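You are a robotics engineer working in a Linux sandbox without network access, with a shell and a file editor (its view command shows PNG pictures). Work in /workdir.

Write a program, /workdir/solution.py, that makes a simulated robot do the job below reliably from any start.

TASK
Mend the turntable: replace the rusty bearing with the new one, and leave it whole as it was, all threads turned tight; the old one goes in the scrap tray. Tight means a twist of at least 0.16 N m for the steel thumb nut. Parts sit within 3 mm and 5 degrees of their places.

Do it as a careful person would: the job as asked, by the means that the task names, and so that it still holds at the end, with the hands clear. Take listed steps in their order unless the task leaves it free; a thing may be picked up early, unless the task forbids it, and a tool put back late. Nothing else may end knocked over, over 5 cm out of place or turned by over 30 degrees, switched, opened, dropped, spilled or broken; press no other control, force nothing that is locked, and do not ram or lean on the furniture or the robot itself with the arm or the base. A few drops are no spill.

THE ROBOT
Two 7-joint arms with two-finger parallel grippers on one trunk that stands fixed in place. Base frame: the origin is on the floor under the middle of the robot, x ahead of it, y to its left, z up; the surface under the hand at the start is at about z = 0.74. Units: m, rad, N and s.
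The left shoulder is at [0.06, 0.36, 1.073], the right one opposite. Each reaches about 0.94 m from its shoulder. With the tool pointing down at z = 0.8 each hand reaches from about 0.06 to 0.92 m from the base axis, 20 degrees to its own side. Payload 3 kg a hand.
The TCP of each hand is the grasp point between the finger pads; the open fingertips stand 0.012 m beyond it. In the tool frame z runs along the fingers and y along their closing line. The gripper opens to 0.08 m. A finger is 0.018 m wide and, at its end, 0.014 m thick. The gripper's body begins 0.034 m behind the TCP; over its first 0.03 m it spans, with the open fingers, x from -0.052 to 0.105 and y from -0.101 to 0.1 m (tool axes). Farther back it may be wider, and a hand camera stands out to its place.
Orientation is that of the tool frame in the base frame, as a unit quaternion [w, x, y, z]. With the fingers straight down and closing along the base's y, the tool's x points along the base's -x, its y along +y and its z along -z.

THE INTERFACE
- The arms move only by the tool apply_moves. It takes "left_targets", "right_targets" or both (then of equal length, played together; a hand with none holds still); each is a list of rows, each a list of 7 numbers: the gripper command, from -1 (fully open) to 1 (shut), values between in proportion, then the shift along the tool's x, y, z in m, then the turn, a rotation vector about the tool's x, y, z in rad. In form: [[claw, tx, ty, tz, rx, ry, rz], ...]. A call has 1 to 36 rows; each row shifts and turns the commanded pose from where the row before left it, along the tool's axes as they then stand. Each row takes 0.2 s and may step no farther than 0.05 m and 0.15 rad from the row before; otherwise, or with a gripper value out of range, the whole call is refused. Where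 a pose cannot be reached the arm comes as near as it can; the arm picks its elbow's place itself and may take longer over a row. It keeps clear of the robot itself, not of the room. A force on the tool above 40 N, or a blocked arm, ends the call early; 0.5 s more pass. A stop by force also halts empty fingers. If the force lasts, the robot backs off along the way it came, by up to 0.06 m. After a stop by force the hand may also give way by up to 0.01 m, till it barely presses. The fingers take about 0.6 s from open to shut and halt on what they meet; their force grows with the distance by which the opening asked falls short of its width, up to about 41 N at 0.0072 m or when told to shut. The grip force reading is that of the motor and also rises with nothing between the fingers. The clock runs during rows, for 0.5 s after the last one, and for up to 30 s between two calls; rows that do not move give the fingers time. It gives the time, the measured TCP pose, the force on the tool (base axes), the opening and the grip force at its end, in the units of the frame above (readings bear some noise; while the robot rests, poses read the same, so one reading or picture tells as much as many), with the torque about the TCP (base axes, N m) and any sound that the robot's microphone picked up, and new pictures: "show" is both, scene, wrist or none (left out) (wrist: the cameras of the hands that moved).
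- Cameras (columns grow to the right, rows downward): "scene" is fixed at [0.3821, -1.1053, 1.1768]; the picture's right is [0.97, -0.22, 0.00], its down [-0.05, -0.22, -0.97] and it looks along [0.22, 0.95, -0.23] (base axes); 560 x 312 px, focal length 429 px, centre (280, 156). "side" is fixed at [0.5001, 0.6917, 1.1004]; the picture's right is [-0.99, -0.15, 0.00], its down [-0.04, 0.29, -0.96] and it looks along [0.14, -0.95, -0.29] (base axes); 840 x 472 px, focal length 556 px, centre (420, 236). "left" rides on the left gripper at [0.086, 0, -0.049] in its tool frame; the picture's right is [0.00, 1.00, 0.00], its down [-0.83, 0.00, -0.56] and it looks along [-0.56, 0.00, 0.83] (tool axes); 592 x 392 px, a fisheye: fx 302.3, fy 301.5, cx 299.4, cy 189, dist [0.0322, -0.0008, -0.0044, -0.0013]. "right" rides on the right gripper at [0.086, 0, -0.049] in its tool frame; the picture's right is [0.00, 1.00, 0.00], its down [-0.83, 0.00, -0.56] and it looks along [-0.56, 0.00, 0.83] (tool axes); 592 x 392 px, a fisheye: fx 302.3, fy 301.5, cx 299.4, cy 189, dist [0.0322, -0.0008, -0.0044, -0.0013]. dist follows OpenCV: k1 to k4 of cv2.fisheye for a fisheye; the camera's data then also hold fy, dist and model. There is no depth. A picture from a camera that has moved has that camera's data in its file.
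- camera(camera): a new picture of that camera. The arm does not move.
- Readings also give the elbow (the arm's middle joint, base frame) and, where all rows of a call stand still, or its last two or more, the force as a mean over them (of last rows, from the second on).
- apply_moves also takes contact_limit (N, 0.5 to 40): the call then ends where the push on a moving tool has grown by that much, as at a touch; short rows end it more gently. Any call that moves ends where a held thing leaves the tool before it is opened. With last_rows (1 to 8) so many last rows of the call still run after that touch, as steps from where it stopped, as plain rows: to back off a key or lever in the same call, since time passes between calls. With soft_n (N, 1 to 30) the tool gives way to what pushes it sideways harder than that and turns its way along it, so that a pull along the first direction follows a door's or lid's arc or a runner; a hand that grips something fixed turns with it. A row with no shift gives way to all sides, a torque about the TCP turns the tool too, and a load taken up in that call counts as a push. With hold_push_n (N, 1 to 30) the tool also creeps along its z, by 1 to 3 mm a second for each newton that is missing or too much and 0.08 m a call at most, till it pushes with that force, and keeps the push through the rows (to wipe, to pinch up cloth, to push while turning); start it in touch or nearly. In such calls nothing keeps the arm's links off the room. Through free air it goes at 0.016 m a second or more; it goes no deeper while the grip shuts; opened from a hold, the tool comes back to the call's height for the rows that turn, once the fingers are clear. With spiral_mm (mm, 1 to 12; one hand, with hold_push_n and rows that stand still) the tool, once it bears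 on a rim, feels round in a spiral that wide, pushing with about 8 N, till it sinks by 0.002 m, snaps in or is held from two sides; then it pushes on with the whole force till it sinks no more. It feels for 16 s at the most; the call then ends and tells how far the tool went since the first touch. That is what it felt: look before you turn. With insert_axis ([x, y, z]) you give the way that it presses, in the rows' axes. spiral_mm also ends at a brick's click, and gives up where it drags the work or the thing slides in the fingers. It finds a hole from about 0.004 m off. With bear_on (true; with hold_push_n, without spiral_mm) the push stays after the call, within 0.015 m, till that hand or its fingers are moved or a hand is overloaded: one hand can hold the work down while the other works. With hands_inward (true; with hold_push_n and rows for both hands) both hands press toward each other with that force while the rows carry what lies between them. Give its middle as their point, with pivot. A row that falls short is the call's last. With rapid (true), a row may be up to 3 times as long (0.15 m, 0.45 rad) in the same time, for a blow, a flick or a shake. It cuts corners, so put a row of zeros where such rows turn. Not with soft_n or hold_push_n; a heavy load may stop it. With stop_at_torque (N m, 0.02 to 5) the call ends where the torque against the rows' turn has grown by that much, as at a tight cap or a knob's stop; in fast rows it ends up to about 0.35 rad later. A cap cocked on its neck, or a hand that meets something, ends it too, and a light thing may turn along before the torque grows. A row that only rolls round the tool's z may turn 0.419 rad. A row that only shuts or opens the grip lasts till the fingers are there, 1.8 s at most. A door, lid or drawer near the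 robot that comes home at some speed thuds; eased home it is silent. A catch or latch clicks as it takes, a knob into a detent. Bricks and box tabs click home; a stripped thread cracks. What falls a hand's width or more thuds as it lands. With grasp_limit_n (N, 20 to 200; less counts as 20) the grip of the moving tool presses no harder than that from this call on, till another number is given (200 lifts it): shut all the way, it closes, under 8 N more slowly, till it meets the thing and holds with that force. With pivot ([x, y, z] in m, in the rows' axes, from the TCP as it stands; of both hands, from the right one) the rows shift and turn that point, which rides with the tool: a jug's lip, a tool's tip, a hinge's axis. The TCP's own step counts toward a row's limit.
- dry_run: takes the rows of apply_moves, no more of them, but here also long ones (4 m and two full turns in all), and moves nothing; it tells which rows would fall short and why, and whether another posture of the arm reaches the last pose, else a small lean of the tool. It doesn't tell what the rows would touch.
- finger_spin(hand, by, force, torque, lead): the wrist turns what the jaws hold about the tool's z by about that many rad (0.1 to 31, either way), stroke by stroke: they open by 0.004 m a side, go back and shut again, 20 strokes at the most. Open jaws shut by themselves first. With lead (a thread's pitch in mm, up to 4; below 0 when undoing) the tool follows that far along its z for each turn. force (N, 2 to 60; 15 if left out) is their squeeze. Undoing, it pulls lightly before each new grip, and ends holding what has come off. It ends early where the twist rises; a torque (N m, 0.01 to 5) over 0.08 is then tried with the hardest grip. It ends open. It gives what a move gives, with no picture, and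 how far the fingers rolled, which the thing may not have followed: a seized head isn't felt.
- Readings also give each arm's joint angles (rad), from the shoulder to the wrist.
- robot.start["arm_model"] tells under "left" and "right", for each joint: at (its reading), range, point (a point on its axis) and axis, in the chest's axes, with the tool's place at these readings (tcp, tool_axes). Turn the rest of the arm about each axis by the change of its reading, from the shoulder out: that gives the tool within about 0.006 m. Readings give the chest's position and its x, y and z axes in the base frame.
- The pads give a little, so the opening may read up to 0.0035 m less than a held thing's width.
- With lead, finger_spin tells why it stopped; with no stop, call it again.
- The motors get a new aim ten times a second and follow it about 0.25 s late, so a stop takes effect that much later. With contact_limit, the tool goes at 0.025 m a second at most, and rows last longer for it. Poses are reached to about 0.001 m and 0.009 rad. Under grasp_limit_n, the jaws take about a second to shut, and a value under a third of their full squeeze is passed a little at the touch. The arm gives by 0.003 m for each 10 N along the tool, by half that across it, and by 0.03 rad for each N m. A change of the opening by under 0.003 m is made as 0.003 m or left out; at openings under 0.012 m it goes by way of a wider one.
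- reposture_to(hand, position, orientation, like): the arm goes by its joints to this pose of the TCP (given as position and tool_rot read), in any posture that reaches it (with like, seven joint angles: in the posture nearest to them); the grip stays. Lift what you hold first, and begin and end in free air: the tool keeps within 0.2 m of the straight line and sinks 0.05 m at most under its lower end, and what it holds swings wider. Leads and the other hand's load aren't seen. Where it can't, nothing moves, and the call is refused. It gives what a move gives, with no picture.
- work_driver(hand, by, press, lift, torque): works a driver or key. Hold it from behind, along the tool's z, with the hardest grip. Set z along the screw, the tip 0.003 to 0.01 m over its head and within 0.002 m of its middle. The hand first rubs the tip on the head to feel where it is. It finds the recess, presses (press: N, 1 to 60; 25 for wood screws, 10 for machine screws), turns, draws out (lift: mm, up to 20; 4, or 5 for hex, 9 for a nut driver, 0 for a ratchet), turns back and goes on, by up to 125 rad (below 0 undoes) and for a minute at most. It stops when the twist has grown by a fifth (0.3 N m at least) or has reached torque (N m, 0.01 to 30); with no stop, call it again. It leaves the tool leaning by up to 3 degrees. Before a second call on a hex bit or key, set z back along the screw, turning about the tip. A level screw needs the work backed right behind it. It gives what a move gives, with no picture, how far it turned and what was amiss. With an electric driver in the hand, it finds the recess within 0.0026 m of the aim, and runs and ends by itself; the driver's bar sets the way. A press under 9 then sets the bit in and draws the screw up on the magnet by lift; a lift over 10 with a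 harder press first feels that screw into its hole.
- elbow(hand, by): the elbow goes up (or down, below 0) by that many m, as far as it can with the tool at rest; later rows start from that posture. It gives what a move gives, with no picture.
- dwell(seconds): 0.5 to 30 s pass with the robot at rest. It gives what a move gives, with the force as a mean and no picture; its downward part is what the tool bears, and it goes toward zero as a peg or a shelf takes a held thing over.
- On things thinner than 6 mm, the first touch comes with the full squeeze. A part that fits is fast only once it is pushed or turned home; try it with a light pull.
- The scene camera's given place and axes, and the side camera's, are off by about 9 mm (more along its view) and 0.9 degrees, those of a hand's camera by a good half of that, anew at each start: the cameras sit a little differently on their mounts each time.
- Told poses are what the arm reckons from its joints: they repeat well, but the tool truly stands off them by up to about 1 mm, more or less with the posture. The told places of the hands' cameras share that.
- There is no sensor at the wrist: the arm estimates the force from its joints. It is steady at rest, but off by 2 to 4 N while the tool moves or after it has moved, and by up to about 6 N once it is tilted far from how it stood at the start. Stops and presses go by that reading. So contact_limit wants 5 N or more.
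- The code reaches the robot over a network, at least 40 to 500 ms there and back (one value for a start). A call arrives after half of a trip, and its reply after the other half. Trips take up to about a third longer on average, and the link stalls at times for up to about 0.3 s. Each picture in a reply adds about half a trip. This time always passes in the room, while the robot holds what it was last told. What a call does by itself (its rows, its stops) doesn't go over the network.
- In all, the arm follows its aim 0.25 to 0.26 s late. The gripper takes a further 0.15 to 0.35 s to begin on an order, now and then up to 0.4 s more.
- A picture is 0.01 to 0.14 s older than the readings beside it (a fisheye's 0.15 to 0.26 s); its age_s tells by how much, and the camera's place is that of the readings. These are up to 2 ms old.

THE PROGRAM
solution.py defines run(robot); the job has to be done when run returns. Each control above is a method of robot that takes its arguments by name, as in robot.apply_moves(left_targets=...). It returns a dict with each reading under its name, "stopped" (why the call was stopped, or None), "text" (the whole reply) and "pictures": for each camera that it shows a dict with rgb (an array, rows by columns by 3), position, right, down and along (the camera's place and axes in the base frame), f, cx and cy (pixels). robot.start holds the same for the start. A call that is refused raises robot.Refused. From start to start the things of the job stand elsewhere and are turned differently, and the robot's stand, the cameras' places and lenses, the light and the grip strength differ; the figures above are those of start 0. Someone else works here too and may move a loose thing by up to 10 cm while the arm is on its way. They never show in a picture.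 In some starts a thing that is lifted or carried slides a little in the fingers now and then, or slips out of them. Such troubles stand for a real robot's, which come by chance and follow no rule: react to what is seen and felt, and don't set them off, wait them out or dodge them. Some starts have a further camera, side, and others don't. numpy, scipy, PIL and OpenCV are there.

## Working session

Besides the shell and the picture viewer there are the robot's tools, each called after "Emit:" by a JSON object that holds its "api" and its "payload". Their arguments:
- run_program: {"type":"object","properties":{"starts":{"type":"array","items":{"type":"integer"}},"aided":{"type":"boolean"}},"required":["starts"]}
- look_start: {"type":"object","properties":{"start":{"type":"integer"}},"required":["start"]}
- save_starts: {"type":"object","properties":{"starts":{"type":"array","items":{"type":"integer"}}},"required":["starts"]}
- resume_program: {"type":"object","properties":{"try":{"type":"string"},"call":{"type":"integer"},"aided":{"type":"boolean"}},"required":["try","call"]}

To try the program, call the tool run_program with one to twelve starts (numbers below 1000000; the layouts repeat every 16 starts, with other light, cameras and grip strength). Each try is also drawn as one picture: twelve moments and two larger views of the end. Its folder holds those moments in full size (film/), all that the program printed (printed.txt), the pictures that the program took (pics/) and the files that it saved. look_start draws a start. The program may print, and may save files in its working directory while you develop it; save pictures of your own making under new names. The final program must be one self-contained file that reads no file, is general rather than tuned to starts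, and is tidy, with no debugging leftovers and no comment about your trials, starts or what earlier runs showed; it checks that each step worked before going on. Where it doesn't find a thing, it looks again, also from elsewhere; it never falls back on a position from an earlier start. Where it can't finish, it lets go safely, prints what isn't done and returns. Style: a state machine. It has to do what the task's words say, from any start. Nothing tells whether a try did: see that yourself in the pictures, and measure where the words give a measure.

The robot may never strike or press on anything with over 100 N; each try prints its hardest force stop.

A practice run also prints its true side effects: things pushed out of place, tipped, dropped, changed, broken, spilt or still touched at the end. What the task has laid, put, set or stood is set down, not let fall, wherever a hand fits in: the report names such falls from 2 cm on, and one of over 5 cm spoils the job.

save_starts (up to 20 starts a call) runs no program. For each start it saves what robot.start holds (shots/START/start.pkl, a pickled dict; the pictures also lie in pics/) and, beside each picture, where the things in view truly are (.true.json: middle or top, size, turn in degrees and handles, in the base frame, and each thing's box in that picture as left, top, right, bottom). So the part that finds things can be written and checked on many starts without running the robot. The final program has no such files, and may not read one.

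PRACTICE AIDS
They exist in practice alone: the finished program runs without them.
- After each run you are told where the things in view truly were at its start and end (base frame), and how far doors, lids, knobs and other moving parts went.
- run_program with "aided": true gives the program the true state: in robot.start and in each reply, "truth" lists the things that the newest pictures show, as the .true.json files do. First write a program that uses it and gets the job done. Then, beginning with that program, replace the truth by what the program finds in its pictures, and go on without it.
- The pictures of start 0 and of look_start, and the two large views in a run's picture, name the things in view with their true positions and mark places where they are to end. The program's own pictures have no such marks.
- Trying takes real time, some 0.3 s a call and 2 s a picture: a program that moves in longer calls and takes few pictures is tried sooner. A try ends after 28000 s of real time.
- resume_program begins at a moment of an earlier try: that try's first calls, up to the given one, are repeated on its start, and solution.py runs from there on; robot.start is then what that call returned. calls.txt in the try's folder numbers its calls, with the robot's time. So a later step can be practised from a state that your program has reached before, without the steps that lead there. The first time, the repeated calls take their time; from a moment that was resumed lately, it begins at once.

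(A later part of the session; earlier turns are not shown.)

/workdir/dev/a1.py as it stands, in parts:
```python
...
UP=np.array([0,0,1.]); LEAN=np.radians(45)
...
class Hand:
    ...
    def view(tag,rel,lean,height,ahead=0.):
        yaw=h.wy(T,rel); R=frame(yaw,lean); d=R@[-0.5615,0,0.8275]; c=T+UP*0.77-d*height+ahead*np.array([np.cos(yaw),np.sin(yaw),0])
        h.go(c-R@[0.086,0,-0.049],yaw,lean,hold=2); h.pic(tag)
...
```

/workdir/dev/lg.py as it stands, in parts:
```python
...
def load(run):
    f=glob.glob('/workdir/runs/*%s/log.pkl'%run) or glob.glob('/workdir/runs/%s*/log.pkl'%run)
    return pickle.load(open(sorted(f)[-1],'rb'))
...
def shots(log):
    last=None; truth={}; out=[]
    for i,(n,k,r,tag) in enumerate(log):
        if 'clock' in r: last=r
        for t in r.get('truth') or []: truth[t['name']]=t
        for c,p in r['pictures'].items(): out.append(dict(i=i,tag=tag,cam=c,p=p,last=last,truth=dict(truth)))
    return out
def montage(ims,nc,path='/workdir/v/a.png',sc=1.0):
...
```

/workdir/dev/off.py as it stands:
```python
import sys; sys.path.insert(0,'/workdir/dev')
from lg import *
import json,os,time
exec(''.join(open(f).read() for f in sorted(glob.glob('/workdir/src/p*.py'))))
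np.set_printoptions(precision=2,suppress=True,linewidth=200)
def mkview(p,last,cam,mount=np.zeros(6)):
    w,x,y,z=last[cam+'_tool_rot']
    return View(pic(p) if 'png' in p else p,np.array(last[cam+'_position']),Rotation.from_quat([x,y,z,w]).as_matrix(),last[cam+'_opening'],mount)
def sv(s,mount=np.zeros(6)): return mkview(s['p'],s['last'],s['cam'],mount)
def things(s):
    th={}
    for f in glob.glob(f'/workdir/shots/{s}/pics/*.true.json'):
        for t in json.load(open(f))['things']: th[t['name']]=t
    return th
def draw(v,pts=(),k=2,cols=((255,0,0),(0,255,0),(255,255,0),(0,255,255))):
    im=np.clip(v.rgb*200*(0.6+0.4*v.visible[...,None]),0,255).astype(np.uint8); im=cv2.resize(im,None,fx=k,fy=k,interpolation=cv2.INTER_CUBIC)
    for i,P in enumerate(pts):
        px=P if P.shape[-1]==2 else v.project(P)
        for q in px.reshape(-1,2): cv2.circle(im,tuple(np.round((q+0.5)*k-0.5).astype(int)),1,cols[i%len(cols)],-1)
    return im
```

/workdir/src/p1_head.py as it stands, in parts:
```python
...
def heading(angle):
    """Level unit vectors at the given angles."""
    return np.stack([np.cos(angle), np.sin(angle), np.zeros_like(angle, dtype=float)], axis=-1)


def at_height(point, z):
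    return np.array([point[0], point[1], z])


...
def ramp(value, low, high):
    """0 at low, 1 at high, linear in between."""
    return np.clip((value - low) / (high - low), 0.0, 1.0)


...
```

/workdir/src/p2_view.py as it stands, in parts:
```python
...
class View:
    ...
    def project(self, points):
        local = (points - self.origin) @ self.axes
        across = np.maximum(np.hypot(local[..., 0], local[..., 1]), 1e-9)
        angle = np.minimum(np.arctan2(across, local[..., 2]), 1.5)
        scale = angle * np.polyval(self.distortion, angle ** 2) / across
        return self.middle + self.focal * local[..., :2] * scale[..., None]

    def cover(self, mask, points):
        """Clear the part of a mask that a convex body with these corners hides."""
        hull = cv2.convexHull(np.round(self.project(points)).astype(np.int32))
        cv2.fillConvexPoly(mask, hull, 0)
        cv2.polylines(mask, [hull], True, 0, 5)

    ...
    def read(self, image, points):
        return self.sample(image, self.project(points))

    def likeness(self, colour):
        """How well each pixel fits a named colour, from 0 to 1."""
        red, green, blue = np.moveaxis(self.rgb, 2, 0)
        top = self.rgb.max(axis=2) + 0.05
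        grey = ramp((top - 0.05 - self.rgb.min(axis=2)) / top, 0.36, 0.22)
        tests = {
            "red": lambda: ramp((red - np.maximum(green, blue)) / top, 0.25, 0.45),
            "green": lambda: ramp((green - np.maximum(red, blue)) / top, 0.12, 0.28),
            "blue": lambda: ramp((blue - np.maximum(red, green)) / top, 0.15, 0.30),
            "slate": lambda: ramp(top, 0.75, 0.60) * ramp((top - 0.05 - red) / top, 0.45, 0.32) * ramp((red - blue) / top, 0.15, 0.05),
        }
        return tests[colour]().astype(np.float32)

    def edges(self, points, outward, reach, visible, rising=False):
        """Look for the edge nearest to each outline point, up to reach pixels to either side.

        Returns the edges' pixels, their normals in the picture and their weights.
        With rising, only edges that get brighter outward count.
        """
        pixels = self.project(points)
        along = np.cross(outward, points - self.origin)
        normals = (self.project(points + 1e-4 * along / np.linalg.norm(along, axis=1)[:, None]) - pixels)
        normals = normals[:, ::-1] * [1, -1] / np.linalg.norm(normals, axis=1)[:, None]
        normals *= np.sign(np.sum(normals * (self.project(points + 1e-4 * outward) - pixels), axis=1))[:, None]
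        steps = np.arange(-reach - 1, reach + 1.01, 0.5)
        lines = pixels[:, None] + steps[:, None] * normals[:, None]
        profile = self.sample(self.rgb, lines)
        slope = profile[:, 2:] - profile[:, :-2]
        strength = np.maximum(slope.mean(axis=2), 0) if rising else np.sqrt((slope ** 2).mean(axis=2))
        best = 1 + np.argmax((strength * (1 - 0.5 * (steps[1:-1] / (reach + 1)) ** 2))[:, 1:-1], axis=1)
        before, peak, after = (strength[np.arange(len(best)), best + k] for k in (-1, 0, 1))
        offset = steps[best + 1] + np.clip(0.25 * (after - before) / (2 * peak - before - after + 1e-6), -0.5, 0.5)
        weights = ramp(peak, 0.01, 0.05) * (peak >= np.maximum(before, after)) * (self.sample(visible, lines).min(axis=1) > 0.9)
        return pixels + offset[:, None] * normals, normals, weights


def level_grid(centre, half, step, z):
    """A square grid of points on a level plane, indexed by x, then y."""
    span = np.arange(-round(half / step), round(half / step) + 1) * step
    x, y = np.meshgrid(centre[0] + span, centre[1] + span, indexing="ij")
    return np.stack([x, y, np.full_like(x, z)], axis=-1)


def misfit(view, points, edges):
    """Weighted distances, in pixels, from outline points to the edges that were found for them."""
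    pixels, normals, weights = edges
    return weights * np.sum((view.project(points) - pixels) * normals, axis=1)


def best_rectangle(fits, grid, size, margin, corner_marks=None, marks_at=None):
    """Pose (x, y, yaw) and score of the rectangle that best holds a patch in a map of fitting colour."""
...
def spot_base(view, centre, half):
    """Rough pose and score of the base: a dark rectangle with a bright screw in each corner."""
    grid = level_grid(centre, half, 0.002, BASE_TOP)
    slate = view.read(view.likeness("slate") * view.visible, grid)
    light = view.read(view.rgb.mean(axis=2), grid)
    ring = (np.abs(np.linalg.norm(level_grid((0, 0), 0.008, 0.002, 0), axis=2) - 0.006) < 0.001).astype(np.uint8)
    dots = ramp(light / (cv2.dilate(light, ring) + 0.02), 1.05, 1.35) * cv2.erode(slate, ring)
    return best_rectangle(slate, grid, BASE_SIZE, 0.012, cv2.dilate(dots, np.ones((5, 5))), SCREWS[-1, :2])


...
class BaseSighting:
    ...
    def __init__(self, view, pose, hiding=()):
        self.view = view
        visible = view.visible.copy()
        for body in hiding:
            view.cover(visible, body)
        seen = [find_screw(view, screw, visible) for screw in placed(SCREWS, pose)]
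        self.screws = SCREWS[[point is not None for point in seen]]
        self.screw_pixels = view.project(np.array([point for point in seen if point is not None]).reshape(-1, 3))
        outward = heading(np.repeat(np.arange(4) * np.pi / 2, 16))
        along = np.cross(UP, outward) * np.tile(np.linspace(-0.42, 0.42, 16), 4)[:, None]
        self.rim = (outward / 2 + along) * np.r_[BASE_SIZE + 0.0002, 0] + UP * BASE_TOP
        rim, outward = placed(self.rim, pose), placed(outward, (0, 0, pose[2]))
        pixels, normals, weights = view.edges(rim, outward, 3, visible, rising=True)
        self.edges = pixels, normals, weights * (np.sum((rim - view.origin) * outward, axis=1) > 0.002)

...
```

View /workdir/v/a.png

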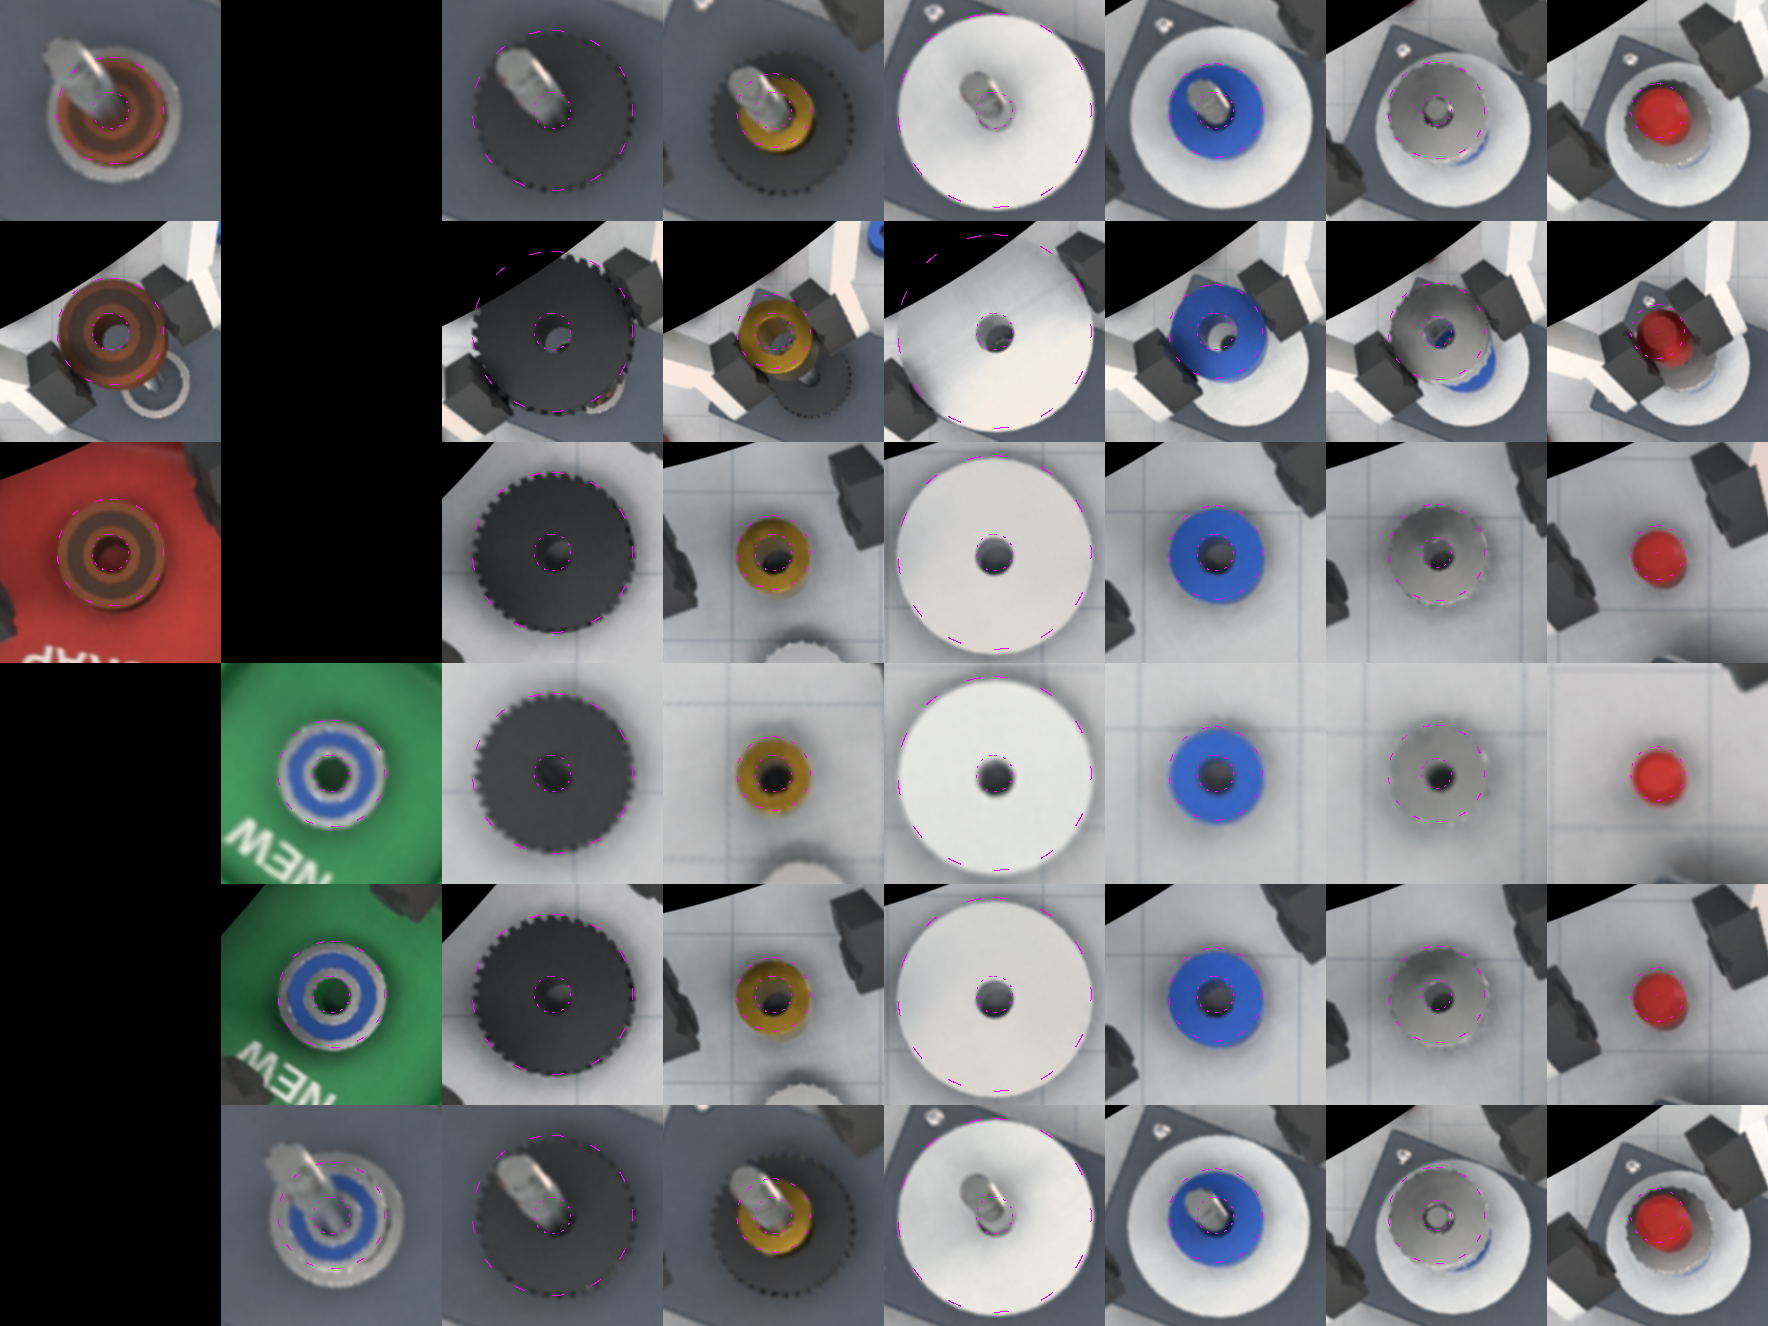

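```bash
cd /workdir && python3 - <<'EOF'
s=open('src/p2_view.py').read()
a=s.index('    def likeness'); b=s.index('        steps = np.arange(-reach')
s=s[:a]+'''    def likeness(self, colour):
        """How well each pixel fits a named colour, from 0 to 1."""
        light = self.rgb.max(axis=2)
        red, green, blue = np.moveaxis(self.rgb, 2, 0) / (light + 0.05)
        grey = ramp(np.ptp(self.rgb, axis=2) / (light + 0.05), 0.22, 0.13)
        tests = {
            "red": lambda: ramp(red - np.maximum(green, blue), 0.38, 0.50),
            "green": lambda: ramp(green - np.maximum(red, blue), 0.12, 0.25),
            "blue": lambda: ramp(blue - np.maximum(red, green), 0.15, 0.28),
            "brown": lambda: ramp(red - green, 0.05, 0.14) * ramp(red - green, 0.52, 0.42) * ramp(green - blue, -0.03, 0.02),
            "brass": lambda: ramp(green - blue, 0.25, 0.38) * ramp(red - green, 0.02, 0.10),
            "tan": lambda: ramp(green - blue, 0.08, 0.14) * ramp(red - green, 0.22, 0.16) * ramp(red - green, 0.0, 0.04),
            "slate": lambda: ramp(light, 0.82, 0.70) * ramp(blue - red, 0.42, 0.32) * ramp(red - blue, 0.15, 0.05),
            "black": lambda: grey * ramp(light, 0.55, 0.42),
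            "steel": lambda: grey * ramp(light, 0.28, 0.40),
            "white": lambda: grey * ramp(light, 0.55, 0.70),
        }
        return (tests[colour]() * self.visible).astype(np.float32)

    def edges(self, points, along, outward, reach, visible, rising=False):
        """Look for the edge nearest to each point of an outline, up to reach pixels to either side.

        Returns the edges' pixels, their normals in the picture and their weights.
        With rising, only edges that get brighter outward count.
        """
        pixels = self.project(points)
        normals = (self.project(points + 1e-4 * along) - pixels)[:, ::-1] * [1, -1]
        normals /= np.linalg.norm(normals, axis=1)[:, None] + 1e-12
        normals[np.sum(normals * (self.project(points + 1e-4 * outward) - pixels), axis=1) < 0] *= -1
'''+s[b:]
s=s.replace('''    slate = view.read(view.likeness("slate") * view.visible, grid)
''','''    slate = view.read(view.likeness("slate"), grid)
''').replace('''    dots = ramp(light / (cv2.dilate(light, ring) + 0.02), 1.05, 1.35) * cv2.erode(slate, ring)
''','''    surround = cv2.dilate(light, ring)
    dots = ramp(light / (surround + 0.02), 1.03, 1.25) * (surround < 0.75)
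''').replace('view.edges(rim, outward, 3, visible, rising=True)','view.edges(rim, np.cross(UP, outward), outward, 3, visible, rising=True)')
open('src/p2_view.py','w').write(s)
EOF
cat > src/p3_parts.py <<'EOF'


# ---------------------------------------------------------------------------------------------- parts and trays

Pose = namedtuple("Pose", "centre axis")


def circle(axis, count):
    """Unit vectors all round an axis."""
    first = np.cross(axis, UP if abs(axis[2]) < 0.9 else heading(0.0))
    first /= np.linalg.norm(first)
    angles = np.arange(count)[:, None] * 2 * np.pi / count
    return np.cos(angles) * first + np.sin(angles) * np.cross(axis, first)


def cylinder(centre, diameter, height, axis=UP):
    """Points on both rims of a cylinder."""
    rim = centre + circle(axis, 24) * diameter / 2
    return np.vstack([rim - axis * height / 2, rim + axis * height / 2])


def part_outline(part, pose, eye):
    """Points, tangents and outward directions of a part's silhouette, and then of its bore's near rim."""
    sight = eye - pose.centre
    axis = pose.axis if sight @ pose.axis > 0 else -pose.axis
    out = circle(axis, 48)
    ends = np.where(out @ sight > part.diameter / 2, -0.5, 0.5)[:, None] * part.height * axis
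    points = pose.centre + out * part.diameter / 2 + ends
    if part.bore:
        points = np.vstack([points, pose.centre + out[::2] * part.bore / 2 + axis * part.height / 2])
        out = np.vstack([out, out[::2]])
    return points, np.cross(axis, out), out


def fit_part(view, part, pose, rise=0.0, hiding=()):
    """Refine a part's place on its outline; rise is how far its height may be off.

    Returns the pose and a score from 0 to 1 for how well outline and colour agree with the picture.
    """
    visible = view.visible.copy()
    for body in hiding:
        view.cover(visible, body)
    spread, start = np.array([0.01, 0.01, rise + 1e-6]), pose.centre
    for reach in (4, 2, 2):
        points, along, outward = part_outline(part, pose, view.origin)
        edges = view.edges(points, along, outward, reach, visible)
        result = least_squares(lambda shift: np.r_[misfit(view, points + shift, edges), (pose.centre + shift - start) / spread],
                               np.zeros(3), loss="cauchy", f_scale=reach / 3, x_scale=np.minimum(spread, 1e-3))
        pose = Pose(pose.centre + result.x, pose.axis)
    agrees = edges[2] * (np.abs(result.fun[:-3]) < 1.3 * edges[2])
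    seen = view.read(visible, points) > 0.9
    shares = [agrees[rim].sum() / max(seen[rim].sum(), len(seen[rim]) / 3) for rim in (slice(48), slice(48, None)) if len(seen[rim])]
    face = pose.centre + pose.axis * part.height / 2 + circle(pose.axis, 24) * (part.diameter + part.bore) / 4
    colour = view.read(view.likeness(part.colour), face).sum() / max(view.read(view.visible, face).sum(), 8)
    return pose, float(np.mean(shares) * ramp(colour, 0.1, 0.6))


def spot_part(view, part, centre, half, floor):
    """The likeliest places of a part that lies flat at this height, by its rims and its colour."""
    pixel = np.linalg.norm(view.origin - at_height(centre, floor)) / view.focal[0]
    step = max(pixel, 0.0005)
    grid = level_grid(centre, half + part.diameter / 2, step, floor + part.height)
    image, visible = view.read(view.rgb, grid), cv2.erode(view.read(view.visible, grid), np.ones((3, 3)))
    dx, dy = np.gradient(image, axis=(0, 1))
    power = (dx ** 2 + dy ** 2).mean(axis=2) + (0.012 * step / pixel) ** 2
    straight, slanted = (dx ** 2 - dy ** 2).mean(axis=2) * visible / power, (2 * dx * dy).mean(axis=2) * visible / power
    offsets = level_grid((0, 0), part.diameter / 2 + 2 * step, step, 0)
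    radius, twice = np.linalg.norm(offsets, axis=2), 2 * np.arctan2(offsets[..., 1], offsets[..., 0])

    def mean(field, kernel, factor=1.0):
        return cv2.filter2D(field.astype(np.float32), -1, (factor * kernel / kernel.sum()).astype(np.float32))

    rims = [np.exp(-((radius - size / 2) / step) ** 2) for size in (part.diameter, part.bore) if size]
    score = np.mean([mean(straight, rim, np.cos(twice)) + mean(slanted, rim, np.sin(twice)) for rim in rims], axis=0)
    face = (radius > part.bore / 2 + 0.001) & (radius < part.diameter / 2 - 0.001)
    score *= ramp(mean(view.read(view.likeness(part.colour), grid), face), 0.05, 0.4)
    score *= np.abs(grid[..., :2] - centre[:2]).max(axis=2) <= half
    peaks = (score >= cv2.dilate(score, np.ones((7, 7)))) & (score > 0.15)
    return grid[peaks][np.argsort(-score[peaks])[:4]] - UP * part.height / 2


def find_part(view, part, centre, half, floor, rise=0.0, hiding=()):
    """All that looks like this part lying flat near a place, as (pose, score), the best first."""
    fits = [fit_part(view, part, Pose(place, UP), rise, hiding) for place in spot_part(view, part, centre, half, floor)]
    return sorted(fits, key=lambda fit: -fit[1])


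def find_tray(view, colour, centre, half):
    """Pose (x, y, yaw) of the tray of this colour, or None."""
    grid = level_grid(centre, half + TRAY_WIDTH, 0.002, TRAY_RIM - 0.002)
    pose, score = best_rectangle(view.read(view.likeness(colour), grid), grid, np.full(2, TRAY_WIDTH), 0.006)
    return pose if score > 0.55 else None
EOF
cat > /tmp/t2.py <<'EOF'
exec(open('/workdir/dev/off.py').read())
S=shots(load('012_start3')); m=np.array([-4.5,-7.18,0.61,-8.66,10.09,9.92])/1e3; ims=[]
for P in [RUSTY,NEW]+UPPER_PARTS:
    print(P.name)
    for tag in ('off0','off1','down1','fetch0','fetch1','fetch2','on0','on1'):
        ss=[s for s in S if s['tag']==tag+' '+P.name]
        if not ss: continue
        s=ss[0]; v=sv(s,m); t=s['truth'][P.name]; c=at_height(t['centre'],np.mean(t['foot_top_z']))
        held=tag in('off1','fetch2','on0'); on=tag in('off0','on1')
        T=s['truth']['turntable base']['centre']; top=c[2]+P.height/2
        hid=[cylinder(at_height(T,(top+SPINDLE_TOP)/2),0.01,SPINDLE_TOP-top)] if on and P.bore else []
        t0=time.time(); F=find_part(v,P,c,0.008 if held or on else 0.12,c[2]-P.height/2,0.004*(held or on),hid)
        print('   ',tag.ljust(7),'%.2fs'%(time.time()-t0),' '.join('%s %.2f'%(((p.centre-c)*1e3).round(1),sc) for p,sc in F[:3]))
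s=[s for s in S if s['tag']=='cal2'][0]; v=sv(s,m)
print(find_tray(v,'red',(0.65,0),0.4)*1e3,find_tray(v,'green',(0.65,0),0.4)*1e3,s['truth']['turn scrap'],s['truth']['new bearing']['centre'])
montage([draw(v,k=1)]+[(v.likeness(c)*255).astype(np.uint8) for c in 'red green blue brown brass tan slate black steel white'.split()],4,sc=0.7)
EOF
python3 /tmp/t2.py
```

```text
rusty bearing
    off0    0.21s [0.8 0.6 2.9] 0.50 [-3.  -2.9 -0.9] 0.29 [ 2.8 -7.6 -0.9] 0.19
    off1    0.07s [0.5 0.6 0.8] 0.85
    down1   0.36s [0.7 0.3 0. ] 0.79 [ 8.1 -2.   0. ] 0.22 [  79.2 -119.5   -0. ] 0.09
new bearing
    fetch0  0.14s [ 0.3 -0.1 -0. ] 0.89
    fetch1  0.24s [0.6 0.1 0. ] 0.82
    fetch2  0.07s [1.5 0.7 1.9] 0.70
    on0     0.20s [0.9 0.8 2. ] 0.82 [-2.7  1.4 -0.7] 0.29 [-0.2 -3.2 -0.9] 0.28
    on1     0.11s [ 3.9 -1.2  4.2] 0.19 [-2.1  3.   3.6] 0.07
black index disc
    off0    0.10s [ 0.5  0.4 -0.6] 0.29 [ 0.4  0.3 -0.7] 0.27
    off1    0.11s [1.  0.4 1.2] 0.52 [ 3.9  3.  -1.3] 0.19
    down1   0.35s [0.2 0.3 0. ] 0.65 [-2.5  2.   0. ] 0.14
    fetch0  0.24s [ 0.   0.5 -0. ] 0.78 [10.6 -1.7 -0. ] 0.14 [-17.5   8.1  -0. ] 0.13
    fetch1  0.38s [0.4 0.3 0. ] 0.71 [-3.4  2.1 -0. ] 0.16 [ 5.9 -1.5 -0. ] 0.13
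    fetch2  0.11s [0.9 0.4 1.6] 0.55 [ 3.1  3.6 -0.9] 0.13
    on0     0.12s [0.8 0.3 1.1] 0.65 [ 1.9  1.1 -8.3] 0.27
    on1     0.11s [ 0.8  1.2 -0.9] 0.29 [ 0.8  1.2 -0.3] 0.28
brass sleeve
    off0    0.08s [-0.5 -0.6 -1.2] 0.36
    off1    0.15s [1.7 1.  1.2] 0.78 [ 4.8  5.  -0.9] 0.17 [-4.3  0.  -0.4] 0.09
    down1   0.27s [ 0.9 -0.1  0. ] 0.77 [ 1.9 -5.7 -0. ] 0.08
    fetch0  0.13s [ 0.6 -0.1 -0. ] 0.79
    fetch1  0.35s [ 0.9 -0.2  0. ] 0.66 [-3.5  3.8 -0. ] 0.11 [-0.6 -5.7 -0. ] 0.10
    fetch2  0.16s [1.2 0.5 1.6] 0.77 [5.8 3.7 1.3] 0.11 [-3.5  1.7  3.5] 0.10
    on0     0.15s [1.5 1.1 1.2] 0.75 [5.3 5.  0.5] 0.24 [-4.3  0.8  0.7] 0.08
    on1     0.07s [-1.5 -1.3 -4. ] 0.37
white platter
    off0    0.11s [0.8 0.6 1.4] 0.50 [-6.  -4.7  0.6] 0.07
    off1    0.08s [1.  0.5 1.6] 0.92
    down1   0.47s [1.2 0.  0. ] 0.90 [32.  89.5  0. ] 0.44 [ 81.6 -64.2  -0. ] 0.28
    fetch0  0.28s [1.3 0.3 0. ] 0.90 [31.8 89.4 -0. ] 0.48 [51.6 -3.7  0. ] 0.26
    fetch1  0.45s [1.4 0.  0. ] 0.91 [32.3 89.3  0. ] 0.48 [ 82.  -64.3  -0. ] 0.29
    fetch2  0.08s [1.1 0.4 1.3] 0.91
    on0     0.08s [1.7 1.  1.5] 0.90
    on1     0.11s [0.9 0.6 1.6] 0.48 [-6.  -4.8  0.1] 0.09
blue collar
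    off0    0.18s [0.3 0.2 0.5] 0.41 [-6.4  5.9 -1.3] 0.09 [-3.1 -2.   0.1] 0.08
    off1    0.15s [0.5 1.2 1.5] 0.83 [-1.1 -5.7  4.7] 0.14 [7.  7.5 2.9] 0.10
    down1   0.34s [0.9 0.3 0. ] 0.95 [ 1.3 -8.6  0. ] 0.15 [ 4.1 -8.6 -0. ] 0.13
    fetch0  0.19s [ 0.8  0.3 -0. ] 0.96 [-0.5 -9.4  0. ] 0.18 [ 7.5 -5.8 -0. ] 0.17
    fetch1  0.34s [ 1.2 -0.1  0. ] 0.91 [ 6.1 -8.   0. ] 0.13 [ 1.6 -8.9 -0. ] 0.13
    fetch2  0.15s [1.4 0.3 1. ] 0.73 [-5.8  1.   4.4] 0.12 [9.  8.8 7.6] 0.09
    on0     0.19s [1.1 1.2 1.6] 0.76 [6.3 8.1 1.4] 0.14 [-0.2 -5.   6.9] 0.12
    on1     0.17s [1.  0.1 0.5] 0.43 [-6.5  5.  -0.9] 0.09 [ 7.2 -6.3 -0. ] 0.07
steel thumb nut
    off0    0.19s [0.4 0.2 0.4] 0.40 [-7.8 -5.7  0.4] 0.32 [-8.5  5.3  1.6] 0.21
    off1    0.14s [0.6 1.2 1.1] 0.81 [ 4.1  3.6 -2.4] 0.19 [ 8.   7.  -2.2] 0.11
    down1   0.32s [0.7 0.6 0. ] 0.68 [84.7 50.1 -0. ] 0.30 [-29.9  61.8   0. ] 0.29
    fetch0  0.24s [1.2 0.8 0. ] 0.63 [12.8 73.9 -0. ] 0.32 [80.5 49.  -0. ] 0.27
    fetch1  0.32s [0.9 0.8 0. ] 0.73 [-29.6  62.3   0. ] 0.26 [84.9 51.  -0. ] 0.23
    fetch2  0.11s [1.3 0.6 2.2] 0.61 [-7.6 -5.9  0.5] 0.11
    on0     0.15s [1.1 1.1 1.7] 0.81 [ 3.5  3.5 -3.4] 0.29 [ 8.3  6.7 -1.9] 0.15
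    on1     0.17s [1.1 0.8 1.6] 0.37 [-10.4  -7.2  -5.6] 0.35 [ 7.6 -7.1  1.6] 0.19
red dust cap
    off0    0.11s [ 0.2  0.2 -3.9] 0.83 [-0.8 -1.8  7.2] 0.28
    off1    0.07s [-0.4  0.2 -5. ] 0.79
    down1   0.20s [ 1.4  0.2 -0. ] 0.79
    fetch0  0.10s [ 0.9  0.2 -0. ] 0.96
    fetch1  0.20s [ 1.4  0.5 -0. ] 0.67
    fetch2  0.07s [-0.2 -0.8 -4.5] 0.76
    on0     0.10s [ 1.9  0.6 -0.9] 0.57 [ 1.3  2.6 -2. ] 0.45
    on1     0.06s [ 0.8  0.6 -3.8] 0.92
[ 662.    -66.   1396.26] [634.   262.   959.93] {'name': 'turn scrap', 'top': [0.662, -0.065, 0.744], 'size': [0.089, 0.089], 'yaw': -101.0} [0.634, 0.263, 0.75]
```

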